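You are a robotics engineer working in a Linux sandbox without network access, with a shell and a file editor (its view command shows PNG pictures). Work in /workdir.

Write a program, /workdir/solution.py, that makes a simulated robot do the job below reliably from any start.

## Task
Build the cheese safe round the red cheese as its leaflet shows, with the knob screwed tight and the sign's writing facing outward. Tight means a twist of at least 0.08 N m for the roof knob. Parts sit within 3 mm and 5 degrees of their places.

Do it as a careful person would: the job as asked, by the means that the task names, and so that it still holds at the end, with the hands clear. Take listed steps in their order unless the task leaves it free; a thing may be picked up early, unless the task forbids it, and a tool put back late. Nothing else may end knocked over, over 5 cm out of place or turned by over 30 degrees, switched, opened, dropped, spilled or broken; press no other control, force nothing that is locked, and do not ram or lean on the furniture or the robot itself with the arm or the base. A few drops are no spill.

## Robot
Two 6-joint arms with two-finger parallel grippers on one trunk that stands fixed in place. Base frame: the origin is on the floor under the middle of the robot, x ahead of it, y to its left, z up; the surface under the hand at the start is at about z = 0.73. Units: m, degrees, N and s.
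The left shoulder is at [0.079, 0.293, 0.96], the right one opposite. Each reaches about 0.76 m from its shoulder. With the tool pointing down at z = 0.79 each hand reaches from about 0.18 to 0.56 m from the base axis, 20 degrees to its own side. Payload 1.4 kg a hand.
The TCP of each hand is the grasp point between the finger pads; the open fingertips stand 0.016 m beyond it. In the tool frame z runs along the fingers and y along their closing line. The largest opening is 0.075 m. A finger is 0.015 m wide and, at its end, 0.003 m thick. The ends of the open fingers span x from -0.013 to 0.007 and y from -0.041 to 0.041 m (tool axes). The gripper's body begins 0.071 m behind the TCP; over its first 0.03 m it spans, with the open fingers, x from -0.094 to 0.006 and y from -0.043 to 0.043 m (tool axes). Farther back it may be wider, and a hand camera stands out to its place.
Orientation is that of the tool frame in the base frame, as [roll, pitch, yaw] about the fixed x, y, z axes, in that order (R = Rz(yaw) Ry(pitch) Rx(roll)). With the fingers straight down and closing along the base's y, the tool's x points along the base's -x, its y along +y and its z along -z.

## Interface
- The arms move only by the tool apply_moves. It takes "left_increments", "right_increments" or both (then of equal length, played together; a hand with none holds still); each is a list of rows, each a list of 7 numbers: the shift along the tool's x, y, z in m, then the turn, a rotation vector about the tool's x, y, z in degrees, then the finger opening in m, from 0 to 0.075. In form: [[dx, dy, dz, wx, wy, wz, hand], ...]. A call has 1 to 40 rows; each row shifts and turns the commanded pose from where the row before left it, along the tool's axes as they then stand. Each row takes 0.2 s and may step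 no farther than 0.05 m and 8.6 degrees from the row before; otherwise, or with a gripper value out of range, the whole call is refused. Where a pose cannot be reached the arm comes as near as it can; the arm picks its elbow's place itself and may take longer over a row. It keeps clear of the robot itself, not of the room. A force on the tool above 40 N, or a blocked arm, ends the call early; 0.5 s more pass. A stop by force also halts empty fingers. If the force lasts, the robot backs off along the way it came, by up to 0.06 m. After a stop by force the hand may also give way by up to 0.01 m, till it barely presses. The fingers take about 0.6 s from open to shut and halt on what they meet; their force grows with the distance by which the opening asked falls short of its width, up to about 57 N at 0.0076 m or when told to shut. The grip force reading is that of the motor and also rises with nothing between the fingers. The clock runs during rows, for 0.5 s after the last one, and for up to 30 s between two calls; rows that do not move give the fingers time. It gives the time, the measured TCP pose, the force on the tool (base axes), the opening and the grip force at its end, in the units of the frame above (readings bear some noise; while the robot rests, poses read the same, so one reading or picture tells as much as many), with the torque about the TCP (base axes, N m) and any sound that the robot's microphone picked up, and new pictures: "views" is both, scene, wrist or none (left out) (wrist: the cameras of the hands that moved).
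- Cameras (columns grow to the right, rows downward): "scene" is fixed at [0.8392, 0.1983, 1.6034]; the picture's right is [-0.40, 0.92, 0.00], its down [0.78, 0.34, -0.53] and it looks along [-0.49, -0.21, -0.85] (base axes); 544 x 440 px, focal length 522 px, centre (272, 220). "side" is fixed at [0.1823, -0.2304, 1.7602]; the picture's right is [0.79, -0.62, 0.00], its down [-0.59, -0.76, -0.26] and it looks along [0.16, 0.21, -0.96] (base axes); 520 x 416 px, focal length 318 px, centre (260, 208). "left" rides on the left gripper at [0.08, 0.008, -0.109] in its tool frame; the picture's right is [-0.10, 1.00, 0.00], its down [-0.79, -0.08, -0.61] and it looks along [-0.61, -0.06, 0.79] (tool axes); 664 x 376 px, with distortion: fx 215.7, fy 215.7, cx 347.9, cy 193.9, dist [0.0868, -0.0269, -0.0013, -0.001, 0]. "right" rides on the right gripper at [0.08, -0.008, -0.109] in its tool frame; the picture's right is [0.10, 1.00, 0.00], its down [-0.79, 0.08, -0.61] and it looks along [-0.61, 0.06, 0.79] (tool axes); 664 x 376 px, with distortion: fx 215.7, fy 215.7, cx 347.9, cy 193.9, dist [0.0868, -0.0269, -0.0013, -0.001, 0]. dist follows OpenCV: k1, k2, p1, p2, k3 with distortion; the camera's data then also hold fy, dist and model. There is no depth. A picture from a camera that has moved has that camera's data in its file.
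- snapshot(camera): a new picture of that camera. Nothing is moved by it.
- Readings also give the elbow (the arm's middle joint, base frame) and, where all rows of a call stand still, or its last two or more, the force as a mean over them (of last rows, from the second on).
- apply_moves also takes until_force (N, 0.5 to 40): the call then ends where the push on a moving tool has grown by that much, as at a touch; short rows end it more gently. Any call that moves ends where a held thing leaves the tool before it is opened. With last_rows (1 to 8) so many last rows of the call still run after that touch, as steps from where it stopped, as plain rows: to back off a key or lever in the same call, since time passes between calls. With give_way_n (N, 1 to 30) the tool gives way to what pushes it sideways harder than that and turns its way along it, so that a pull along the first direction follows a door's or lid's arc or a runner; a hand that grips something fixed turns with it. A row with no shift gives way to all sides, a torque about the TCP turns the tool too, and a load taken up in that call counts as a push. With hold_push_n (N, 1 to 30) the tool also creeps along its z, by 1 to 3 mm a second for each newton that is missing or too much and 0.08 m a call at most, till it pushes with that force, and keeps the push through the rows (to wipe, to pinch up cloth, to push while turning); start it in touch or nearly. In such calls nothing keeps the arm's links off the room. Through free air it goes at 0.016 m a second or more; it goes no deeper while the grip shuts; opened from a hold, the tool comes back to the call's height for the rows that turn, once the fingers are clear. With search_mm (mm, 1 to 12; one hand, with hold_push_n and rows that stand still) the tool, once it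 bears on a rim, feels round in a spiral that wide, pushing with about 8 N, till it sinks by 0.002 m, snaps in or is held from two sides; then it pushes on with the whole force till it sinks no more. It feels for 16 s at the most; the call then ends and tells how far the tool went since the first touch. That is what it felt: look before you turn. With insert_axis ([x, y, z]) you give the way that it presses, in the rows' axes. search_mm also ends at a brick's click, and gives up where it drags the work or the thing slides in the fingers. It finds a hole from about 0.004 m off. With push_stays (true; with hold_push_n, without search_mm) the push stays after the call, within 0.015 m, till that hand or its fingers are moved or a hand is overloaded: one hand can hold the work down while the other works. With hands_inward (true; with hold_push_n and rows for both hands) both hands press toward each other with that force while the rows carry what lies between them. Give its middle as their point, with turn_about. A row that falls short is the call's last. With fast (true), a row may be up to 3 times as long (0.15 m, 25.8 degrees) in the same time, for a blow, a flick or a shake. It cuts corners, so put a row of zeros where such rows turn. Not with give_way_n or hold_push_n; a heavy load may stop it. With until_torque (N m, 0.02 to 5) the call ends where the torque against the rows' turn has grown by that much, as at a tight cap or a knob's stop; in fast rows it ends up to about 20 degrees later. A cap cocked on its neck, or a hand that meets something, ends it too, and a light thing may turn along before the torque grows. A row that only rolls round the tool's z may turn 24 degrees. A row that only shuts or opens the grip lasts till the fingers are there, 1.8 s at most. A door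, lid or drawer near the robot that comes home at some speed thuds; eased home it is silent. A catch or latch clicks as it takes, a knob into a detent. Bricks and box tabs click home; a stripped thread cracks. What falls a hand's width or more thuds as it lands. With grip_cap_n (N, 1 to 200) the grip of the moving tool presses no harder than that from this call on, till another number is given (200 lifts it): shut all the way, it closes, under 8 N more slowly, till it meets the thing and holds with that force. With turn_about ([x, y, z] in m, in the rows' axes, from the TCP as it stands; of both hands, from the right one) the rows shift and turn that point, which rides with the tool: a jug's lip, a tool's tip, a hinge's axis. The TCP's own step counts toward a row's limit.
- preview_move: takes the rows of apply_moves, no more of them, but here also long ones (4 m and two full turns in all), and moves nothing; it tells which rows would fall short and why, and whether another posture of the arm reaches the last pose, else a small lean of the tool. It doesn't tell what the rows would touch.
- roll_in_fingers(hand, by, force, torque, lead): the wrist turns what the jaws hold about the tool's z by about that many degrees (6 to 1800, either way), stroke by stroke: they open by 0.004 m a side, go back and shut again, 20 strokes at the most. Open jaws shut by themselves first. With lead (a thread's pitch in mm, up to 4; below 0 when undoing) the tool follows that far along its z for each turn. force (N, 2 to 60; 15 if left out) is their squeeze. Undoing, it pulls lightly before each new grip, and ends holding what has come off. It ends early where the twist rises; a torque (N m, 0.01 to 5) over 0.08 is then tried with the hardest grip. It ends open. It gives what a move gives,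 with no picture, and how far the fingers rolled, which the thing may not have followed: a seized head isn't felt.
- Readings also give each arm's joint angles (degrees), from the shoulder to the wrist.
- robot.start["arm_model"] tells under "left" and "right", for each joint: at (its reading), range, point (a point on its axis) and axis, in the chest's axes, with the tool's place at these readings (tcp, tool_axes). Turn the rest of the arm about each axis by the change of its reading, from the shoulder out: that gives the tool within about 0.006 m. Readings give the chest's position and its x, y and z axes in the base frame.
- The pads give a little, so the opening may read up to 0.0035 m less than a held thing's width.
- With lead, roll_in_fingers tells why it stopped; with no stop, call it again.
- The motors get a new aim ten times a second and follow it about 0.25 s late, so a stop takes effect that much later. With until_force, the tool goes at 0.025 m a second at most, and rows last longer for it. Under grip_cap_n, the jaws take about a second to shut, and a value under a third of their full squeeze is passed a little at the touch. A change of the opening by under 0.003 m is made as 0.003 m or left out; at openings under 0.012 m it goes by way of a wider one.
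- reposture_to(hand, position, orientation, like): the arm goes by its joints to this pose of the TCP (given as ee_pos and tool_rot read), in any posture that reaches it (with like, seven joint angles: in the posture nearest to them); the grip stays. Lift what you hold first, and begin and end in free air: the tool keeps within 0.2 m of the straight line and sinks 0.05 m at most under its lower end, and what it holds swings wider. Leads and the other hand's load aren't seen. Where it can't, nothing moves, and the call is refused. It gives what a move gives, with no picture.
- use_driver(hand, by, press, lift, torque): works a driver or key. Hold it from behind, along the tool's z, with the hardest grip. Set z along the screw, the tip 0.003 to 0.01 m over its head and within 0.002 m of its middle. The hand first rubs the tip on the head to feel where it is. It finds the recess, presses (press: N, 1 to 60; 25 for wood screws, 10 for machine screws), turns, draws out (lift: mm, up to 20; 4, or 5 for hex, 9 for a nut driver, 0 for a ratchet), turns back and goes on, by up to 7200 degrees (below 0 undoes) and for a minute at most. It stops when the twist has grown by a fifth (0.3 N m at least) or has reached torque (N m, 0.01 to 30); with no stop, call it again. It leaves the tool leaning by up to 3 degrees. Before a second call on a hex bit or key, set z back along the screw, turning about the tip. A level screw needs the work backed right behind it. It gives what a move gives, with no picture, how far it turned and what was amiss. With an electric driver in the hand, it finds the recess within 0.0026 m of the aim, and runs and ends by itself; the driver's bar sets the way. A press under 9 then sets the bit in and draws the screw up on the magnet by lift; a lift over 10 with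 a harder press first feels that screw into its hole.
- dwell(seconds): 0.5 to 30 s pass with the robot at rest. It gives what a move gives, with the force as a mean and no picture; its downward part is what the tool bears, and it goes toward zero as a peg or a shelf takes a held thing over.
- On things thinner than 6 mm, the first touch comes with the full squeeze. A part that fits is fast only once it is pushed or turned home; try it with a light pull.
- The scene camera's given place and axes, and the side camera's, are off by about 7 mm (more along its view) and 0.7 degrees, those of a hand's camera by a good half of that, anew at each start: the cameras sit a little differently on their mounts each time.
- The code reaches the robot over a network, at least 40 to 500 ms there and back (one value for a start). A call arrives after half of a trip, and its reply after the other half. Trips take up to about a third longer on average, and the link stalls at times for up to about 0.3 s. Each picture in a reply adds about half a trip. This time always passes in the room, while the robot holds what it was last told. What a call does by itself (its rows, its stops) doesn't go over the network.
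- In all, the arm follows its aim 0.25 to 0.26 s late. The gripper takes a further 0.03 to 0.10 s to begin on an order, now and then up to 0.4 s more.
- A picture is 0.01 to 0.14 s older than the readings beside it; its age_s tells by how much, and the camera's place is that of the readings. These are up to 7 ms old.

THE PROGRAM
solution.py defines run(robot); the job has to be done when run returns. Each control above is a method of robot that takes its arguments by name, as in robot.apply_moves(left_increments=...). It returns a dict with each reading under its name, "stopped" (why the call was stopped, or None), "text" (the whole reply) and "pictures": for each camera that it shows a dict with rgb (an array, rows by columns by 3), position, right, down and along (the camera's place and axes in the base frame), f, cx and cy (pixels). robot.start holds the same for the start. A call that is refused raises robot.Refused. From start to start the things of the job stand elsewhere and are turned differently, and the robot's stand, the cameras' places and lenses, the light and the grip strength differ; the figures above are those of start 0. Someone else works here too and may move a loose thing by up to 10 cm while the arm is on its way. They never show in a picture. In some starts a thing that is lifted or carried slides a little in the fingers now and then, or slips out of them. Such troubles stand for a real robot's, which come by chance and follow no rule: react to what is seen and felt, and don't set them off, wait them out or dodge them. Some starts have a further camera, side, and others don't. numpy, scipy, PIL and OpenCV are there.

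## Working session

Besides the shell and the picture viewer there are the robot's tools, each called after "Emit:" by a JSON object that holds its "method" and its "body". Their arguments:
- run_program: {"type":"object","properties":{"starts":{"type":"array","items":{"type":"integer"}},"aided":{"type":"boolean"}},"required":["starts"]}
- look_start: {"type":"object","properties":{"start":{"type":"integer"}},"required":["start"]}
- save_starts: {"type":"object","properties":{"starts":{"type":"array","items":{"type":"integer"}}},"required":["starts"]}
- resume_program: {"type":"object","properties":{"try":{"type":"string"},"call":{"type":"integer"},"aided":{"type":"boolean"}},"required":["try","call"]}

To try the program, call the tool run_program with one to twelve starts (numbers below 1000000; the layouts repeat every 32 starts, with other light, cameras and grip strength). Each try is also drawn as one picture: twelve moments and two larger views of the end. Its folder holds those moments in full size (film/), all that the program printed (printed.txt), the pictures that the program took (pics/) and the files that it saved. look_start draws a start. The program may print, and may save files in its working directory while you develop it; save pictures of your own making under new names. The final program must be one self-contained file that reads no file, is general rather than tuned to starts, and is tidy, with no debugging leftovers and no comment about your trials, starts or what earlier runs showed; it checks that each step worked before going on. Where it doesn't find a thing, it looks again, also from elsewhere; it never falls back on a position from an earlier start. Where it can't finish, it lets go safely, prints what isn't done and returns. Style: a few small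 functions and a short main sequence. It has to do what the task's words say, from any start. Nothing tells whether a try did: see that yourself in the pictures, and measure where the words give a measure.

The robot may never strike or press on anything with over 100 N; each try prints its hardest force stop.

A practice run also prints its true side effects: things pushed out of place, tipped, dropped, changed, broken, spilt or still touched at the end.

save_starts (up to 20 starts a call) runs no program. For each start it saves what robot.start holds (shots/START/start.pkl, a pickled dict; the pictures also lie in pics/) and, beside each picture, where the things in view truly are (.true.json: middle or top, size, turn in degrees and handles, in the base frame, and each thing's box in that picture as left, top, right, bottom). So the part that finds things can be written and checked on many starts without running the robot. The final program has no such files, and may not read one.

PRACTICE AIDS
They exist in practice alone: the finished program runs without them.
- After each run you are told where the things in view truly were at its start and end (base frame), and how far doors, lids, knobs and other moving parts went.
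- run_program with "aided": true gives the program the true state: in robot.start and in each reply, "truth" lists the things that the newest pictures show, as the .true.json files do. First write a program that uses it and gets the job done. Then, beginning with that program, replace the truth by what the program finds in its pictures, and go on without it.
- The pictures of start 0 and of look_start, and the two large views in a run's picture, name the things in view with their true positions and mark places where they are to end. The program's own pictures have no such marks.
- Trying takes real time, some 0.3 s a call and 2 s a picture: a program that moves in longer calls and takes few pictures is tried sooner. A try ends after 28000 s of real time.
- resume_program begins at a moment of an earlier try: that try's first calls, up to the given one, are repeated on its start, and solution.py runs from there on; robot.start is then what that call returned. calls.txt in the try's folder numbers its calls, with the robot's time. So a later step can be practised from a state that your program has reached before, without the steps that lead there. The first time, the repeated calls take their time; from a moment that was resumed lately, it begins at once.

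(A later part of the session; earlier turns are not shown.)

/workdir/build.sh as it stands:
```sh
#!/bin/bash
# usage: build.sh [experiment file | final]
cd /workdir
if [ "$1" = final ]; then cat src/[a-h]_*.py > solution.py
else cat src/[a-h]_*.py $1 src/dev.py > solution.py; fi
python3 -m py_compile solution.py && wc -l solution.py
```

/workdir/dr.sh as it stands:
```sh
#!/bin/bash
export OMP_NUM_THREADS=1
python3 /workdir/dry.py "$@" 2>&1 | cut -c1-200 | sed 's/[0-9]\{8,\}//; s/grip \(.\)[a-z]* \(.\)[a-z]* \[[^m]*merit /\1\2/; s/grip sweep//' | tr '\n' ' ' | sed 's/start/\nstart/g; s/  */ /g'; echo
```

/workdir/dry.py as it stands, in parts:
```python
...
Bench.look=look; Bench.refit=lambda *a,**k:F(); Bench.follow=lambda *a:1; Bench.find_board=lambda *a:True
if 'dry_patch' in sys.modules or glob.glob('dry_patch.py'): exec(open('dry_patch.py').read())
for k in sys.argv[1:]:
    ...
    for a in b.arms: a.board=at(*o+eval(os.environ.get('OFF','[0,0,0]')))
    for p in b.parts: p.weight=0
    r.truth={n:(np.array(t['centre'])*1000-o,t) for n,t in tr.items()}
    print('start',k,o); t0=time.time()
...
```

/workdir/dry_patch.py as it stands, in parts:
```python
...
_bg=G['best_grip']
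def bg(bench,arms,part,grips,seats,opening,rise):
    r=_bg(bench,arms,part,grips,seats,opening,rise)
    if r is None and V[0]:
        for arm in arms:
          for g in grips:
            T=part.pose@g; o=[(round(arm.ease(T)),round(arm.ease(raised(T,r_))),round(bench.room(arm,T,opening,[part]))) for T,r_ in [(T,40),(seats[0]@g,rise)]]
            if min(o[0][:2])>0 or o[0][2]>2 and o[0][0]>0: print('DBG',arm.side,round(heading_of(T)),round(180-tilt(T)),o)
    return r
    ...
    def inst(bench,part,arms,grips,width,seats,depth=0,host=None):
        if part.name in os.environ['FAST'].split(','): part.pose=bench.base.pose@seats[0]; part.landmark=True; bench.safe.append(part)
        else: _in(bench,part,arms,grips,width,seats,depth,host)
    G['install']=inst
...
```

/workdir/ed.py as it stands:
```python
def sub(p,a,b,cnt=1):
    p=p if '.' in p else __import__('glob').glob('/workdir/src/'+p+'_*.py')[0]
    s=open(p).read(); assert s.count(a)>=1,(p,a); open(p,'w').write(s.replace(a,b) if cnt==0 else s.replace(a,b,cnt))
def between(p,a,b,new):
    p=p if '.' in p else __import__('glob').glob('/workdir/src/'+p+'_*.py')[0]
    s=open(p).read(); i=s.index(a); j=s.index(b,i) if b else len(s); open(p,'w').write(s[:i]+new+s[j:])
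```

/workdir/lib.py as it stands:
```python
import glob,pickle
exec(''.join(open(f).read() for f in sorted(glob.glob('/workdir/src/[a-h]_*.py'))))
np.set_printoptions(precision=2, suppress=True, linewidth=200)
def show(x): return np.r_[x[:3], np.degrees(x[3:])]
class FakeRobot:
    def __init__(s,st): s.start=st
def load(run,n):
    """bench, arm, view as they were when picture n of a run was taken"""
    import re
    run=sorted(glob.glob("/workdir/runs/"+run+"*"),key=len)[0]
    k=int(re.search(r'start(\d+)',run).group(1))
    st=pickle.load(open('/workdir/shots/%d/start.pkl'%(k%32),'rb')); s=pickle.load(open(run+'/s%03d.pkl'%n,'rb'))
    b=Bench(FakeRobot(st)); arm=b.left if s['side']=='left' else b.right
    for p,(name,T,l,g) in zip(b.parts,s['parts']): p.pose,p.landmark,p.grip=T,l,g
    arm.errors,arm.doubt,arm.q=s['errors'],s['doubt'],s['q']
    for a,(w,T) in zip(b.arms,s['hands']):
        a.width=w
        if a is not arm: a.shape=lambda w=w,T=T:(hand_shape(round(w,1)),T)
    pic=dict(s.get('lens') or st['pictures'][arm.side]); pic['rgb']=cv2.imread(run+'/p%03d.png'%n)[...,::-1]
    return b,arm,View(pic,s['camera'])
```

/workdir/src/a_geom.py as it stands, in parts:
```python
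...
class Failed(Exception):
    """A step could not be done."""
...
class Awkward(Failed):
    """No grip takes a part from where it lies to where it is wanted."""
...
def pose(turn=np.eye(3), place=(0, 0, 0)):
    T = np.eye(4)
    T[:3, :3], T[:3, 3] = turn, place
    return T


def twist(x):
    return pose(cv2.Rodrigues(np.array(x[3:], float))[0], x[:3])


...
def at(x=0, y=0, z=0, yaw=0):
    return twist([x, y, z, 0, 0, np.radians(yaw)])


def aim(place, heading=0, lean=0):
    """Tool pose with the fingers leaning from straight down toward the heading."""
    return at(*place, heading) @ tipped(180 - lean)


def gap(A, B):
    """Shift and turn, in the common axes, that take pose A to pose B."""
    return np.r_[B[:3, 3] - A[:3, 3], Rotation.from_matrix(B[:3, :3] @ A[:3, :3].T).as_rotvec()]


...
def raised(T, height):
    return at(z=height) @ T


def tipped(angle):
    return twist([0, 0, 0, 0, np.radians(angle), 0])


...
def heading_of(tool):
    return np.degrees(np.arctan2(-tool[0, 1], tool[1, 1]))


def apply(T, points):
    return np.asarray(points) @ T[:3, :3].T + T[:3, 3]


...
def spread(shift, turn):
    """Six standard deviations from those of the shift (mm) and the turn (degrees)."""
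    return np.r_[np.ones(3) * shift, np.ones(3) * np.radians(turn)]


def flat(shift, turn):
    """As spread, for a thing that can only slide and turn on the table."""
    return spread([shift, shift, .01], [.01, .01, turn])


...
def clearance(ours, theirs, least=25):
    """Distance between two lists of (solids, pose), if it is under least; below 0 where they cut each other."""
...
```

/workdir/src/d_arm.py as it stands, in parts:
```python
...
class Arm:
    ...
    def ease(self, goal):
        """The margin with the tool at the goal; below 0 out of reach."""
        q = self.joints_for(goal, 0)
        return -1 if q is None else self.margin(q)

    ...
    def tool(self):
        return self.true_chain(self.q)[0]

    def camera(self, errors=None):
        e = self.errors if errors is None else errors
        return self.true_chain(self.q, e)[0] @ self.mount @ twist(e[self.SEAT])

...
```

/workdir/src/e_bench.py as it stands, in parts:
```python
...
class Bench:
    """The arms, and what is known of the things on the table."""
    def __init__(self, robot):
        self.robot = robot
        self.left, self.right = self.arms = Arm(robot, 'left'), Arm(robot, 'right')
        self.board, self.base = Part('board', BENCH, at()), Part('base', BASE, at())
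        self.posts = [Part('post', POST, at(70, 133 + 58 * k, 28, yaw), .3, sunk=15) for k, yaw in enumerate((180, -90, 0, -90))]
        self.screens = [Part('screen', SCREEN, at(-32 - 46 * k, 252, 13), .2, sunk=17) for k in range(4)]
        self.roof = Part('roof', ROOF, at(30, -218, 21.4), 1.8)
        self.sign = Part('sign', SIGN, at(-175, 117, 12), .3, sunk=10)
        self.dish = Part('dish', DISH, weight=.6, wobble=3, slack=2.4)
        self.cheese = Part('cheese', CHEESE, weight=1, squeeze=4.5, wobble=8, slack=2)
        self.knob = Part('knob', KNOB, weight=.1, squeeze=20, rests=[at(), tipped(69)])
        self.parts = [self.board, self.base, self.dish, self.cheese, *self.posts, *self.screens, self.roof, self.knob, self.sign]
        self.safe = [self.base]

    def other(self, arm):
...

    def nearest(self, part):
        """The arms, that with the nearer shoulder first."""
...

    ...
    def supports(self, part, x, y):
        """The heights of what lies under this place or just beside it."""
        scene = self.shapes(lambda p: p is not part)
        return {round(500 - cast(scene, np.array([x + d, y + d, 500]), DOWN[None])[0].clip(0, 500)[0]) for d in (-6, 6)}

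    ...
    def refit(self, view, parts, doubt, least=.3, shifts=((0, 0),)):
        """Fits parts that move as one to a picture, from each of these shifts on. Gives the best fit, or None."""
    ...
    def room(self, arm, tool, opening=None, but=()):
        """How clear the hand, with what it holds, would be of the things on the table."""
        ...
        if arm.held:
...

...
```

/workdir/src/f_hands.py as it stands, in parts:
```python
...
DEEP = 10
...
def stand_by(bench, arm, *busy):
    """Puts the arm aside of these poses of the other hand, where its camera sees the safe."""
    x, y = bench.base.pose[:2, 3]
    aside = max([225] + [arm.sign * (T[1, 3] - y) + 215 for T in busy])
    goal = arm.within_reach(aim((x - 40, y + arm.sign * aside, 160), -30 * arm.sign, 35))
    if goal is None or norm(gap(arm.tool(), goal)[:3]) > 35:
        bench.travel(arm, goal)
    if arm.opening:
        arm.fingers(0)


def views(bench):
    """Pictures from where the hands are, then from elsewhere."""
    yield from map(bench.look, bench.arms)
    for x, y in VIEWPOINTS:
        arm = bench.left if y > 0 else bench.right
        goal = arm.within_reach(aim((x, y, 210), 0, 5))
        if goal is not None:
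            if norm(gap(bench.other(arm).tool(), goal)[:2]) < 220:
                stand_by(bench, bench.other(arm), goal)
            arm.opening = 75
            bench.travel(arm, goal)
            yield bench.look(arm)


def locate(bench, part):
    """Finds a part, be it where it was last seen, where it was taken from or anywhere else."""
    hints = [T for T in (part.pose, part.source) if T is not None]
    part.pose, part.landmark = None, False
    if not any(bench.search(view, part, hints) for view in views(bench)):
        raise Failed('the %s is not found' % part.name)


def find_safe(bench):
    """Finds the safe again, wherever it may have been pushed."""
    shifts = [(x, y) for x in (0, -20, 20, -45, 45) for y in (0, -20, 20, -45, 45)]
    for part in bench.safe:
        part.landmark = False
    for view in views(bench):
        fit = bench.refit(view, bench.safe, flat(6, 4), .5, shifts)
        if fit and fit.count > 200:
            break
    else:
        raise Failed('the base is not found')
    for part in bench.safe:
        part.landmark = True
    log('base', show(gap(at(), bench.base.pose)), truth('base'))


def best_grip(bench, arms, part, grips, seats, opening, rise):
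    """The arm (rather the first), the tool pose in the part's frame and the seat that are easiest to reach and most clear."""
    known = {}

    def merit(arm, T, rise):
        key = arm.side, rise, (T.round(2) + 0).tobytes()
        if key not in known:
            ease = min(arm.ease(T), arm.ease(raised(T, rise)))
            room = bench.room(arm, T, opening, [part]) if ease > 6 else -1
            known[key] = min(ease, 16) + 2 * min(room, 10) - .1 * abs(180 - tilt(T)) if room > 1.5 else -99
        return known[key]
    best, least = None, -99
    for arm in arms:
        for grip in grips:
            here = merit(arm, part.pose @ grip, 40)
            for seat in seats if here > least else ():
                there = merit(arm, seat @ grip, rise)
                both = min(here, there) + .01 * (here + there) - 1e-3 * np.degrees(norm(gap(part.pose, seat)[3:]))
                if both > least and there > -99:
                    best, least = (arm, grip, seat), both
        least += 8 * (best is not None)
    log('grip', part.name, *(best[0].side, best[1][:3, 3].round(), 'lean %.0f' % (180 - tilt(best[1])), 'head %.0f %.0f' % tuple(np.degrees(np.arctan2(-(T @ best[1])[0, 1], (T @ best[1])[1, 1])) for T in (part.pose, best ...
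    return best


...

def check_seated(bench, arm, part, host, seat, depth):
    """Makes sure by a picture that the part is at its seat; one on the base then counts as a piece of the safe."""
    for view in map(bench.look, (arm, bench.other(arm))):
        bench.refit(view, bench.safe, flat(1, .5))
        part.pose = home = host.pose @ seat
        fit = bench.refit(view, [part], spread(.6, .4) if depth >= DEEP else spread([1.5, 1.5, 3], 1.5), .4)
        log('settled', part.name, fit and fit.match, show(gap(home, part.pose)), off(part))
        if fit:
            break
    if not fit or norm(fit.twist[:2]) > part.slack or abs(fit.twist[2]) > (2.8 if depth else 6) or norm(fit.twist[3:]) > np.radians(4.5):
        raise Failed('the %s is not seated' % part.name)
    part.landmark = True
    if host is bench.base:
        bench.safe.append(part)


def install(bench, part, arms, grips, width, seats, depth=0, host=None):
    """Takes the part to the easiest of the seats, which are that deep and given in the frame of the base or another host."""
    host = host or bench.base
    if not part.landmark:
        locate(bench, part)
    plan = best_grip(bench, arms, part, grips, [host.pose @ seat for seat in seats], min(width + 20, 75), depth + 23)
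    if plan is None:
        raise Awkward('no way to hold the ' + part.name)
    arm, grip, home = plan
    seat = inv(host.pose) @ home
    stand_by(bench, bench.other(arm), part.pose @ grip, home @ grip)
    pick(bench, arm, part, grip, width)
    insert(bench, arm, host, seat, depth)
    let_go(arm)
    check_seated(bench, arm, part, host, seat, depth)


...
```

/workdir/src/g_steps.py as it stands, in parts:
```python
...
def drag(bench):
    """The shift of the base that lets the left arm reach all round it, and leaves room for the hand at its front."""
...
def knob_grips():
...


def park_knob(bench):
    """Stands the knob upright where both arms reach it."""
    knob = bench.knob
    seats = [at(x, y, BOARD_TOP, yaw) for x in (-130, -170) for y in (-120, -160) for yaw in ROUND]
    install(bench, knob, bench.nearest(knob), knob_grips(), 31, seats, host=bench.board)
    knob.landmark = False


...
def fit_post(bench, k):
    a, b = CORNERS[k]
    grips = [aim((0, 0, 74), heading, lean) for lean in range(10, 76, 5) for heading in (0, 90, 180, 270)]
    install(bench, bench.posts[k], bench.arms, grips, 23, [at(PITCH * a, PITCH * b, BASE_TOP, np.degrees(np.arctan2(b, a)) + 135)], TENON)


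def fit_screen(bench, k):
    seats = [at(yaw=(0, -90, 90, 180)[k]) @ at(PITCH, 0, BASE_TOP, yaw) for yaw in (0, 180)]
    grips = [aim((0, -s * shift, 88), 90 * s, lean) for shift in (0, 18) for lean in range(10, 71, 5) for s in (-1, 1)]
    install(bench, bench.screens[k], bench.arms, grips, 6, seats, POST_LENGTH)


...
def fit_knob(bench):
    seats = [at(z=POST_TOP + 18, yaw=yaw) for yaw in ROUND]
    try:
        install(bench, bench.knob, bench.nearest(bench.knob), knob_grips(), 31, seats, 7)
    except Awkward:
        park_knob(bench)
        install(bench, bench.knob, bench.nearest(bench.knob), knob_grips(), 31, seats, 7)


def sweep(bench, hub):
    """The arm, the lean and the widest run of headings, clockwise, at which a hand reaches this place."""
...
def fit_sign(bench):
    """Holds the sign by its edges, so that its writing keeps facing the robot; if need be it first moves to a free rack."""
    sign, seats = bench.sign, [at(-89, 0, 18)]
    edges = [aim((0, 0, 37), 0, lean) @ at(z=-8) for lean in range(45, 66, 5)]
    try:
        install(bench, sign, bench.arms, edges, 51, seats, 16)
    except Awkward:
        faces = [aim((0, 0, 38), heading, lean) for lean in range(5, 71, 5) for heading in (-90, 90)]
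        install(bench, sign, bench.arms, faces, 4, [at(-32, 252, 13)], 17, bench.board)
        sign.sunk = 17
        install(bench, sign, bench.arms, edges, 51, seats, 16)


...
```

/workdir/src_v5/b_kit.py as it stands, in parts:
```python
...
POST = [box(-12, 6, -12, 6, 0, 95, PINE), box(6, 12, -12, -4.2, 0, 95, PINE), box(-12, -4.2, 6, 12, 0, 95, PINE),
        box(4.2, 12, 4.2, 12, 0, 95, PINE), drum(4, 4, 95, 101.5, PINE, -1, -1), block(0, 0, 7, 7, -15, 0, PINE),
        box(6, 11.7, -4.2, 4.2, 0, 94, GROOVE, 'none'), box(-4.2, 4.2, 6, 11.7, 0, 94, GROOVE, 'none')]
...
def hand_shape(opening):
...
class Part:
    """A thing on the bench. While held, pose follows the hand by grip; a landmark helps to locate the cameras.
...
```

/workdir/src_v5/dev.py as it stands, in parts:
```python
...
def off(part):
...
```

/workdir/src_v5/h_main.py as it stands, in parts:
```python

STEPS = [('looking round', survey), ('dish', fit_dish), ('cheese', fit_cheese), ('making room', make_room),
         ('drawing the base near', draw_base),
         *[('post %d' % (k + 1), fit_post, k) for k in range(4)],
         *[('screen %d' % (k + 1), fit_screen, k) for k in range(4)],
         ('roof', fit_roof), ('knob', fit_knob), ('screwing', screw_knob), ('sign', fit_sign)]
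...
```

View /workdir/v/a.png

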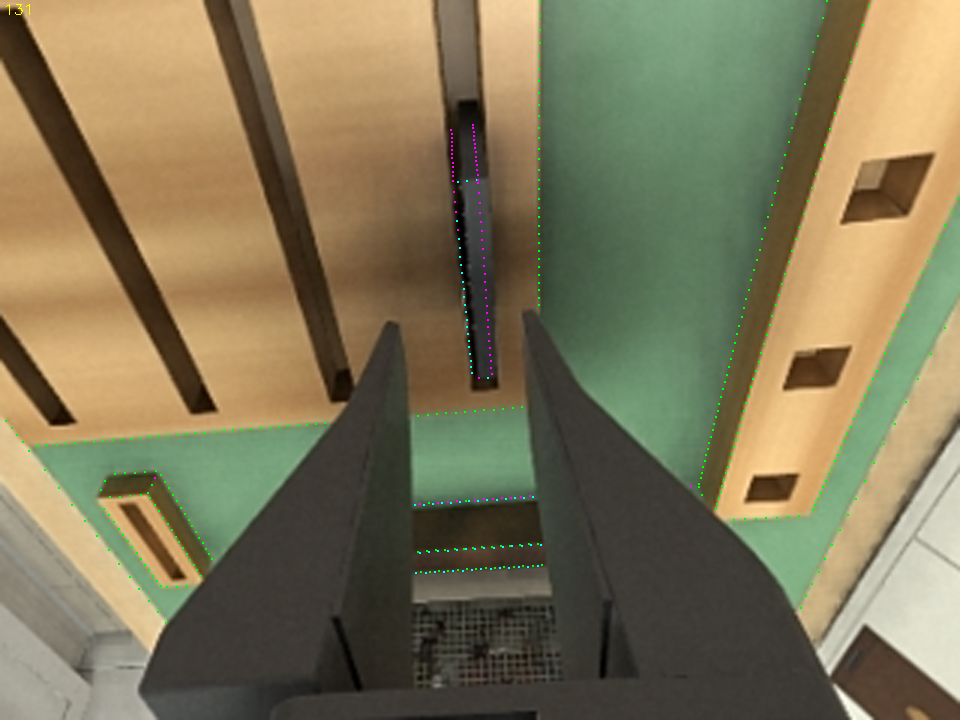

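```bash
cd /workdir; cp -r src src_v6; cat > /tmp/e.py <<'E'
from ed import *
sub('f','''def views(bench):
    """Pictures from where the hands are, then from elsewhere."""
    yield from map(bench.look, bench.arms)
''','''def views(bench, near):
    """Pictures from where the hands are, first from the one nearer to this pose, then from elsewhere."""
    yield from map(bench.look, sorted(bench.arms, key=lambda arm: norm(gap(arm.camera(), near)[:3])))
''')
sub('f',"for view in views(bench)):","for view in views(bench, hints[0] if hints else at(y=-100))):")
sub('f',"for view in views(bench):","for view in views(bench, bench.base.pose):")
sub('f','''    """Puts the arm aside of these poses of the other hand, where its camera sees the safe."""
    x, y = bench.base.pose[:2, 3]
    aside = max([225] + [arm.sign * (T[1, 3] - y) + 215 for T in busy])
''','''    """Puts the arm aside of the other hand and of these poses of it, where its camera sees the safe."""
    x, y = bench.base.pose[:2, 3]
    aside = max(225, *[arm.sign * (T[1, 3] - y) + 215 for T in (bench.other(arm).tool(), *busy)])
''')
between('f','def check_seated','def install','''def check_seated(bench, arm, part, seat, depth):
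    """Makes sure by a picture that the part is at its seat; it then counts as a piece of the safe."""
    for view in map(bench.look, (arm, bench.other(arm))):
        bench.refit(view, bench.safe, flat(1, .5))
        part.pose = home = bench.base.pose @ seat
        fit = bench.refit(view, [part], spread(.6, .4) if depth >= DEEP else spread([1.5, 1.5, 3], 1.5), .3 if depth >= DEEP else .4)
        log('settled', part.name, fit and fit.match, show(gap(home, part.pose)), off(part))
        if fit:
            break
    if not fit or norm(fit.twist[:2]) > part.slack or abs(fit.twist[2]) > (2.8 if depth else 6) or norm(fit.twist[3:]) > np.radians(4.5):
        raise Failed('the %s is not seated' % part.name)
    part.landmark = True
    bench.safe.append(part)


''')
sub('f','''    check_seated(bench, arm, part, host, seat, depth)
''','''    if host is bench.base:
        check_seated(bench, arm, part, seat, depth)
    else:
        locate(bench, part)
''')
sub('g','''host=bench.board)
    knob.landmark = False
''','''host=bench.board)
''')
sub('g','< 564','< 550')
sub('g','for shift in (0, 18)','for shift in (0, 18, -18)')
sub('h','''('dish', fit_dish), ('cheese', fit_cheese), ('making room', make_room),
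         ('drawing the base near', draw_base),
''','''('dish', fit_dish), ('making room', make_room),
         ('drawing the base near', draw_base), ('cheese', fit_cheese),
''')
sub('e','for d in (-6, 6)','for d in (-12, 12)')
E
cat ed.py; PYTHONPATH=. python3 /tmp/e.py; grep -n -A12 "^def check_seated" src/f_hands.py | tail -5; grep -n "^def " src/f_hands.py | tail -4
cat > plan.py <<'E'
# plan-only test: plan.py layouts errsamples
import os,sys,json,time
from lib import *
import lib
G=lib.__dict__; OUT=[]
def log(*a):
    if a[0]=='grip': OUT.append((a[1][:2]+':'+(a[2][0]+a[4][5:]+'m'+a[6][6:] if len(a)>2 else 'X')) if 'sweep' not in a[0] else '')
    if a[0]=='grip sweep': OUT.append('sw:%s%d'%(a[1][0],a[3]-a[4]))
G['log']=log
ERR=pickle.load(open('errs.pkl','rb'))
def set_errors(b,o,i):
    row=ERR[i%len(ERR)]
    for a in b.arms:
        if i<len(ERR): T,e=row[a.side]; e=e.copy()
        else:
            T,e=row[b.other(a).side]; M=np.diag([1,-1,1,1]); T=M@T@M; e=e.copy(); e[10:12]*=-1
        e[:6]=0; e[12:18]=0; a.errors=e; a.board=at(*o)@T
def truth_of(k):
    tr={}
    for f in glob.glob('shots/%d/pics/*.true.json'%k):
        for t in json.load(open(f))['things']: tr[t['name']]=t
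    return tr,np.array(tr['green work board']['centre'])*[1000,1000,0]+[45,-12,730]
def install(bench,part,arms,grips,width,seats,depth=0,host=None):
    host=host or bench.base
    plan=G['best_grip'](bench,arms,part,grips,[host.pose@s for s in seats],min(width+20,75),depth+23)
    if plan is None: raise Awkward('x')
    part.pose=plan[2]
    if host is bench.base: bench.safe.append(part)
def draw(b):
    s=drag(b); OUT.append('D%d'%norm(s))
    if norm(s)>=15:
        for p in b.safe: p.pose=at(*s)@p.pose
def screw(b):
    arm,lean,run=sweep(b,apply(b.roof.pose,[0,0,38])); log('grip sweep',arm.side,lean,run[0],run[-1]); b.knob.pose=raised(b.knob.pose,-6)
if __name__=='__main__':
  G['install']=install
  for k in eval(sys.argv[1]):
    for i in eval(sys.argv[2]):
        b=Bench(FakeRobot(pickle.load(open('shots/%d/start.pkl'%k,'rb')))); tr,o=truth_of(k); set_errors(b,o,i); OUT.clear(); t0=time.time()
        for p,n in((b.knob,'roof knob'),(b.dish,'cheese dish'),(b.cheese,'waxed cheese truckle')):
            t=tr[n]; c=np.array(t['centre'])*1000-o
            turn=at(yaw=180 if p.name=='knob' else -90 if c[0]>-200 else -135)@tipped(t['tilt']) if t['tilt'] else at()
            p.pose=at(*c)@turn@at(*-p.middle)
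        for name,step,*d in STEPS[1:]:
            try: {'screwing':screw,'drawing the base near':draw}.get(name,step)(b,*d)
            except Failed as e: OUT.append('FAILED '+name)
        print(k,i,*OUT,'%.0fs'%(time.time()-t0),flush=True)
E
export OMP_NUM_THREADS=1; time python3 plan.py "[10]" "[7,0]"
```

```text
def sub(p,a,b,cnt=1):
    p=p if '.' in p else __import__('glob').glob('/workdir/src/'+p+'_*.py')[0]
    s=open(p).read(); assert s.count(a)>=1,(p,a); open(p,'w').write(s.replace(a,b) if cnt==0 else s.replace(a,b,cnt))
def between(p,a,b,new):
    p=p if '.' in p else __import__('glob').glob('/workdir/src/'+p+'_*.py')[0]
    s=open(p).read(); i=s.index(a); j=s.index(b,i) if b else len(s); open(p,'w').write(s[:i]+new+s[j:])
219-            break
220-    if not fit or norm(fit.twist[:2]) > part.slack or abs(fit.twist[2]) > (2.8 if depth else 6) or norm(fit.twist[3:]) > np.radians(4.5):
221-        raise Failed('the %s is not seated' % part.name)
222-    part.landmark = True
223-    bench.safe.append(part)
201:def let_go(arm):
211:def check_seated(bench, arm, part, seat, depth):
226:def install(bench, part, arms, grips, width, seats, depth=0, host=None):
246:def free_hands(bench):
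10 7 di:r25m22 kn:l0m37 D90 ch:r30m23 po:l40m32 po:l35m33 po:l35m33 po:l25m34 sc:l55m23 sc:l25m34 sc:l20m35 sc:l25m34 ro:r30m34 kn:r40m33 sw:l168 si:l55m30 44s
10 0 di:r25m22 kn:l0m37 D85 ch:r30m23 po:l35m33 po:l35m33 po:l35m33 po:l20m35 sc:l40m33 sc:l20m35 sc:l10m36 sc:l10m36 ro:r35m33 kn:r40m33 sw:l203 si:r55m30 36s
real	1m19.975s
user	1m19.729s
sys	0m0.065s
```

```bash
cd /workdir; export OMP_NUM_THREADS=1; (python3 plan.py "[0,1,3,10]" "[0,4,9,13,20]" > d1.txt 2>&1 &) ; timeout 575 python3 plan.py "[13,16,21,24]" "[0,4,9,13,20]" > d2.txt 2>&1; cat d1.txt d2.txt | sed 's/ [a-z][a-z]:[lr][-0-9]*m3[0-9]//g'
```

```text
0 0 di:r5m27 D40 ch:r0m29 sw:l189 si:X si:l5m25 si:l50m29 45s
0 4 di:r5m27 D45 ch:r0m29 sw:l154 si:X si:l5m25 si:l50m29 34s
0 9 di:r5m27 D45 ch:r10m25 sw:l154 si:X si:l5m25 si:l50m29 39s
0 13 di:r5m27 D45 ch:r0m29 sw:r161 si:X si:l5m25 si:l50m29 37s
0 20 di:r5m27 D45 ch:r20m24 sw:l154 si:X si:l5m25 si:l50m29 48s
1 0 di:r5m24 D90 ch:r20m24 sw:l196 si:l50m23 43s
1 4 di:r5m26 kn:l0m28 D90 ch:r20m24 sw:l161 47s
1 9 di:r25m22 kn:l10m26 D90 ch:r20m23 sw:l140 40s
1 13 di:r5m27 kn:l10m26 D90 ch:r10m24 sw:l147 35s
1 20 di:r25m22 kn:l0m28 D90 ch:r20m23 sw:l154 35s
3 0 di:r5m27 D90 ch:r0m26 sw:l154 si:l50m25 30s
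3 4 di:r5m27 D90 ch:r0m27 sw:r154 29s
3 9 di:r5m25 D90 ch:r20m24 sw:l140 32s
3 13 di:r5m27 D90 ch:r0m29 sc:l60m27 sw:r154 29s
3 20 di:r5m26 D90 ch:r20m24 sw:l140 29s
13 0 di:r5m27 D40 ch:r0m28 kn:l20m21 sw:r175 si:X si:l5m25 si:l50m29 37s
13 4 di:r5m27 D45 ch:r0m28 kn:l20m21 sw:r182 si:X si:l5m25 si:l50m29 43s
13 9 di:r5m27 D45 ch:r0m28 kn:l30m19 sw:r161 si:X si:l5m25 si:l50m29 40s
13 13 di:r5m27 D45 ch:r0m28 kn:l30m19 sw:r189 si:X si:l5m25 si:l50m29 38s
13 20 di:r5m27 D45 ch:r0m28 kn:l20m21 sw:r161 si:X si:l5m25 si:l50m29 31s
16 0 di:r5m27 D90 ch:r0m29 kn:r10m23 sw:r161 si:l50m27 32s
16 4 di:r5m27 D90 ch:r0m29 sc:l60m29 kn:r10m23 sw:r161 29s
16 9 di:r5m27 D90 ch:r10m26 po:l65m27 po:X FAILED post 2 sc:l65m27 kn:r20m29 sw:r147 34s
16 13 di:r5m27 D90 ch:r0m29 po:l65m27 po:r75m18 sc:l65m26 kn:r10m23 sw:r175 33s
16 20 di:r5m27 D90 ch:r0m27 po:l60m28 po:l40m27 sc:l65m27 kn:r20m26 sw:r154 44s
21 0 di:r5m27 D35 ch:r20m24 sw:l196 si:X si:l5m25 si:l50m29 34s
21 4 di:r5m27 D45 ch:r20m24 sw:l182 si:X si:l5m25 si:l50m29 32s
21 9 di:r5m24 D45 ch:r20m24 sw:l168 si:X si:l5m25 si:l50m29 37s
21 13 di:r5m27 D45 ch:r10m26 sc:l50m28 sw:l161 si:X si:l5m25 si:l50m29 32s
21 20 di:r15m24 D40 ch:r20m24 sc:l50m27 sw:l161 si:X si:l5m25 si:l50m29 33s
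24 0 di:r5m27 D0 ch:r0m29 sc:l65m27 sw:r210 si:X si:l5m25 si:r50m27 32s
```

```bash
cd /workdir; python3 - <<'E'
from ed import *
sub('e',"[Part('post', POST, at(70, 133 + 58 * k, 28, yaw), .3, sunk=15) for k, yaw in enumerate((180, -90, 0, -90))]","[Part('post', POST, at(70, y, 28, yaw), .3, sunk=15) for y, yaw in ((133, 180), (307, -90), (249, 0), (191, -90))]")
E
sleep 100; cat d1.txt | tail -5 | sed 's/ [a-z][a-z]:[lr][-0-9]*m3[0-9]//g'; export OMP_NUM_THREADS=1; (python3 plan.py "[10,24]" "[4,9,13,20]" > d1.txt 2>&1 &) ; timeout 450 python3 plan.py "[16,3]" "[0,9,13,20]" > d2.txt 2>&1; sleep 30; cat d1.txt d2.txt | sed 's/ [a-z][a-z]:[lr][-0-9]*m3[0-9]//g'
```

```text
3 20 di:r5m26 D90 ch:r20m24 sw:l140 29s
10 0 di:r25m22 D85 ch:r30m23 sw:l203 31s
10 4 di:r25m22 D90 ch:r30m23 sc:l55m25 sw:l175 28s
10 9 di:r25m22 D90 ch:r30m23 sc:l55m22 sw:l161 29s
10 13 di:r25m22 D90 ch:r30m23 sc:X FAILED screen 1 sw:l161 31s
10 4 di:r25m22 D90 ch:r30m23 sc:l55m25 sw:l175 43s
10 9 di:r25m22 D90 ch:r30m23 sc:l55m22 sw:l161 37s
10 13 di:r25m22 D90 ch:r30m23 sc:X FAILED screen 1 sw:l161 34s
10 20 di:r25m22 D90 ch:r30m23 sc:X FAILED screen 1 sw:l161 32s
24 4 di:r5m27 D0 ch:r0m29 sc:l65m27 sw:r210 si:X si:l5m25 si:l50m26 25s
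24 9 di:r5m27 D0 ch:r0m29 po:l40m23 sw:r203 si:X si:l5m25 si:l50m29 27s
24 13 di:r5m27 D0 ch:r0m29 po:l40m23 sw:r210 si:X si:l5m25 si:l50m29 30s
24 20 di:r5m27 D0 ch:r0m29 sc:l65m27 sw:r210 si:X si:l5m25 si:l50m29 33s
10 20 di:r25m22 D90 ch:r30m23 sc:X FAILED screen 1 sw:l161 48s
16 0 di:r5m27 D90 ch:r0m29 kn:r10m23 sw:r161 si:l50m27 36s
16 9 di:r5m27 D90 ch:r10m26 po:l65m27 po:X FAILED post 2 sc:l65m27 kn:r20m29 sw:r147 28s
16 13 di:r5m27 D90 ch:r0m29 po:l65m27 po:X FAILED post 2 sc:l65m27 kn:r10m23 sw:r175 30s
16 20 di:r5m27 D90 ch:r0m27 po:l60m28 po:l40m27 sc:l65m27 kn:r20m26 sw:r154 36s
3 0 di:r5m27 D90 ch:r0m26 sw:l154 si:l50m25 32s
3 9 di:r5m25 D90 ch:r20m24 sw:l140 31s
3 13 di:r5m27 D90 ch:r0m29 sc:l60m27 sw:r154 26s
3 20 di:r5m26 D90 ch:r20m24 sw:l140 27s
```

```bash
cd /workdir; cat > t27.py <<'E'
from plan import *
b=Bench(FakeRobot(pickle.load(open('shots/16/start.pkl','rb')))); tr,o=truth_of(16); set_errors(b,o,9); draw(b)
b.posts[0].pose=b.base.pose@at(62,-62,34,90)
seat=b.base.pose@at(62,62,34,180)
for arm in b.arms:
 for y,yaw in ((191,-90),(307,-90),(249,0),(133,180)):
  P=at(70,y,28,yaw)
  for h in (0,90,180,270):
    r=[(l,round(min(arm.ease(P@g),arm.ease(raised(P@g,40)))),round(min(arm.ease(seat@g),arm.ease(raised(seat@g,38))))) for l in range(10,76,5) for g in [aim((0,0,74),h,l)]]
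    if any(a[1]>0 for a in r) and any(a[2]>0 for a in r): print(arm.side,y,round(heading_of(P@g)),round(heading_of(seat@g)),' '.join('%d:%d/%d'%a for a in r if max(a[1:])>0))
E
OMP_NUM_THREADS=1 python3 t27.py 2>&1 | tail -20
```

```text
Traceback (most recent call last):
  File "/workdir/t27.py", line 10, in <module>
    if any(a[1]>0 for a in r) and any(a[2]>0 for a in r): print(arm.side,y,round(heading_of(P@g)),round(heading_of(seat@g)),' '.join('%d:%d/%d'%a for a in r if max(a[1:])>0))
                                                                                              ^
NameError: name 'g' is not defined. Did you mean: 'G'?
```

```bash
cd /workdir; sed -i 's/^    if any(a\[1\]/    g=aim((0,0,74),h,0)\n    if any(a[1]/' t27.py; OMP_NUM_THREADS=1 python3 t27.py 2>&1 | tail -20
```

```text
left 191 0 -90 35:14/-1 40:30/6 45:41/18 50:50/26 55:57/33 60:61/35 65:60/31 70:56/26 75:46/22
left 307 0 -90 25:10/-1 30:29/-1 35:41/-1 40:51/6 45:59/18 50:67/26 55:73/33 60:66/35 65:56/31 70:46/26 75:36/22
left 133 -90 -90 40:-1/6 45:-1/18 50:-1/26 55:-1/33 60:-1/35 65:-1/31 70:-1/26 75:15/22
left 133 0 0 30:-1/18 35:-1/32 40:-1/42 45:22/51 50:35/58 55:44/56 60:51/53 65:55/51 70:53/48 75:51/47
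right 133 0 0 35:-1/20 40:-1/33 45:0/43 50:22/51 55:34/58 60:42/57 65:49/55 70:55/53 75:55/51
```

```bash
cd /workdir; python3 - <<'E'
from ed import *
sub('f','''def best_grip(bench, arms, part, grips, seats, opening, rise):
    """The arm (rather the first), the tool pose in the part's frame and the seat that are easiest to reach and most clear."""''','''def best_grip(bench, arms, part, grips, seats, opening, rise, margin=2):
    """The arm (rather the first), the tool pose in the part's frame and the seat that are easiest to reach and most clear."""''')
sub('f',"if ease > 6 else -1","if ease > margin else -1")
sub('f',"min(ease, 16) + 2 * min(room, 10)","min(ease, 16, 4 * ease - 18) + 2 * min(room, 10)")
sub('f',"seats, depth=0, host=None):","seats, depth=0, host=None, margin=2):")
sub('f',"min(width + 20, 75), depth + 23)","min(width + 20, 75), depth + 23, margin)")
sub('g','''        install(bench, bench.knob, bench.nearest(bench.knob), knob_grips(), 31, seats, 7)
    except''','''        install(bench, bench.knob, bench.nearest(bench.knob), knob_grips(), 31, seats, 7, margin=6)
    except''')
sub('g','''        install(bench, sign, bench.arms, edges, 51, seats, 16)
    except''','''        install(bench, sign, bench.arms, edges, 51, seats, 16, margin=6)
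    except''')
sub('plan.py',"depth=0,host=None):","depth=0,host=None,margin=2):")
sub('plan.py',"depth+23)","depth+23,margin)")
sub('dry_patch.py',"def bg(bench,arms,part,grips,seats,opening,rise):\n    r=_bg(bench,arms,part,grips,seats,opening,rise)","def bg(bench,arms,part,grips,seats,opening,rise,margin=2):\n    r=_bg(bench,arms,part,grips,seats,opening,rise,margin)")
sub('dry_patch.py',"depth=0,host=None):","depth=0,host=None,margin=2):")
sub('dry_patch.py',"seats,depth,host)","seats,depth,host,margin)")
sub('dry.py',"    for p in b.parts: p.weight=0\n","    if os.environ.get('ERR'):\n        import plan; G['log']=log; plan.set_errors(b,o,int(os.environ['ERR']))\n    for p in b.parts: p.weight=0\n")
E
export OMP_NUM_THREADS=1; (python3 plan.py "[10,5]" "[13,20,7]" > d1.txt 2>&1 &) ; timeout 450 python3 plan.py "[16]" "[9,13,1,5,8,15]" > d2.txt 2>&1; sleep 20; cat d1.txt d2.txt | sed 's/ [a-z][a-z]:[lr][-0-9]*m3[0-9]//g'
```

```text
10 13 di:r25m22 D90 ch:r30m23 sc:l55m21 sw:l161 32s
10 20 di:r25m22 D90 ch:r30m23 sc:l55m20 sw:l161 35s
10 7 di:r25m22 D90 ch:r30m23 sc:l55m23 sw:l168 39s
5 13 di:r25m22 D90 ch:r30m23 sc:l55m21 sw:l161 39s
5 20 di:r25m22 D90 ch:r30m23 sc:l55m20 sw:l161 48s
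16 9 di:r5m27 D90 ch:r10m26 po:l65m27 po:l40m21 sc:l65m27 kn:r20m29 sw:r147 29s
16 13 di:r5m27 D90 ch:r0m29 po:l65m27 po:X FAILED post 2 sc:l65m27 kn:r10m23 sw:r175 30s
16 1 di:r5m27 D90 ch:r0m29 sc:l60m27 kn:r10m27 sw:r189 33s
16 5 di:r5m27 D90 ch:r0m29 sc:l65m27 kn:r20m25 sw:r161 32s
16 8 di:r5m27 D90 ch:r0m29 kn:r10m27 sw:r189 si:l50m29 35s
16 15 di:r5m27 D90 ch:r0m29 kn:r20m29 sw:r147 31s
```

```bash
cd /workdir; cat > t27.py <<'E'
from plan import *
b=Bench(FakeRobot(pickle.load(open('shots/16/start.pkl','rb')))); tr,o=truth_of(16); set_errors(b,o,13); draw(b)
b.posts[0].pose=b.base.pose@at(62,-62,34,90)
seat=b.base.pose@at(62,62,34,180); arm=b.left; part=b.posts[1]
for z in (74,82):
  for l in range(35,66,5):
    for h in (0,90,180,270):
        g=aim((0,0,z),h,l)
        if abs(heading_of(part.pose@g))>5: continue
        T=seat@g
        print(z,l,round(arm.ease(T)),round(arm.ease(raised(T,38))),[(p.name,p.pose[:2,3].round().tolist(),round(c)) for p in b.parts if p.pose is not None and p is not part for c in [clearance([(hand_shape(43),T)],[(p.solids,p.pose)])] if c<15], round(b.room(arm,part.pose@g,43,[part])))
E
OMP_NUM_THREADS=1 python3 t27.py 2>&1 | tail -20
```

```text
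74 35 -1 -1 [] 10
74 40 14 -1 [('screen', [-32.0, 252.0], 14)] 10
74 45 22 15 [('post', [70.0, 191.0], 15), ('screen', [-32.0, 252.0], 14)] 1
74 50 29 23 [('post', [70.0, 191.0], 12), ('screen', [-32.0, 252.0], 14)] -9
74 55 35 30 [('post', [70.0, 191.0], 9), ('screen', [-32.0, 252.0], 14)] -9
74 60 33 33 [('post', [70.0, 191.0], 6), ('screen', [-32.0, 252.0], 14)] -7
74 65 28 28 [('post', [70.0, 191.0], 4), ('screen', [-32.0, 252.0], 14)] -10
82 35 -1 -1 [] 10
82 40 12 -1 [] 11
82 45 21 12 [('screen', [-32.0, 252.0], 14)] 7
82 50 28 22 [('screen', [-32.0, 252.0], 14)] -3
82 55 34 29 [('post', [70.0, 191.0], 14), ('screen', [-32.0, 252.0], 14)] -10
82 60 33 33 [('post', [70.0, 191.0], 11), ('screen', [-32.0, 252.0], 14)] -11
82 65 28 28 [('post', [70.0, 191.0], 8), ('screen', [-32.0, 252.0], 14)] -9
```

```bash
cd /workdir; python3 - <<'E'
from ed import *
sub('g',"[aim((0, 0, 74), heading, lean) for lean in range(10, 76, 5) for heading","[aim((0, 0, z), heading, lean) for z in (74, 82) for lean in range(10, 76, 5) for heading")
sub('plan.py',"(a[2][0]+a[4][5:]","(a[2][0]+'^'*(a[3][2]==82)+a[4][5:]")
E
export OMP_NUM_THREADS=1; (ERR=13 ./dr.sh 16 10 24 13 > d1.txt 2>&1 &) ; ERR=0 ./dr.sh 8 3 21 31 > d2.txt 2>&1; sleep 20; cat d1.txt d2.txt | sed 's/array//g; s/travel /T/g; s/spare //g'
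```

```text
start 16 [ 535. -122. 730.] dr27 drag [-57.53 69.21 0. ] bl31 cr29 pl30 pl25 pl33 pl33 sl24 sl31 sl34 sl33 rr35 kr21 right 15 112 -56 sl30 sim 711 s, 103 pictures, cpu 73 s 
start 10 [535. 28. 730.] dr22 kl37 drag [-57.53 69.21 0. ] bl36 cr23 pl32 pl32 pl34 pl34 sl21 sl34 sl35 sl34 rr34 kr33 left 25 56 -105 sl30 sim 735 s, 111 pictures, cpu 74 s 
start 24 [ 435. -122. 730.] dr27 drag [-0. 0. 0.] cr29 pl30 pl31 pl33 pl35 sl30 sr35 sl33 sl33 rr36 kr36 right 15 126 -84 grip sign sl25 sl23 sim 731 s, 109 pictures, cpu 56 s 
start 13 [485. -72. 730.] dr27 drag [-28.76 34.61 0. ] bl36 cr28 pl31 pl33 pl34 pl34 sl30 sl32 sl34 sl34 rr35 kl19 right 15 126 -56 grip sign sl25 sl23 sim 769 s, 111 pictures, cpu 77 s 

start 8 [535. -22. 730.] dr24 drag [-57.53 69.21 0. ] bl36 cr24 pl33 pl35 pl35 pl35 sl32 sl34 sl35 sl35 rr34 kl31 left 15 70 -126 sl23 sim 705 s, 103 pictures, cpu 69 s 
start 3 [535. -72. 730.] dr27 drag [-57.53 69.21 0. ] bl36 cr26 pl32 pl34 pl34 pl34 sl32 sl33 sl35 sl35 rr35 kr35 left 20 42 -112 sl25 sim 703 s, 103 pictures, cpu 71 s 
start 21 [485. 28. 730.] dr27 kr37 drag [-22.37 26.92 0. ] bl36 cr24 pl33 pl36 pl36 pl36 sl33 sl34 sl36 sl36 rr34 kr34 left 15 70 -126 grip sign sl25 sl24 sim 782 s, 119 pictures, cpu 83 s 
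start 31 [535. -72. 730.] dr27 kl14 drag [-57.53 69.21 0. ] bl36 cr26 pl32 pl34 pl34 pl34 sl32 sl33 sl35 sl35 rr35 kr35 left 20 42 -112 sl25 sim 741 s, 111 pictures, cpu 80 s 
```

```bash
cd /workdir; cat o.py; ./build.sh o.py
```

```text
OPT = dict()
1485 solution.py
```

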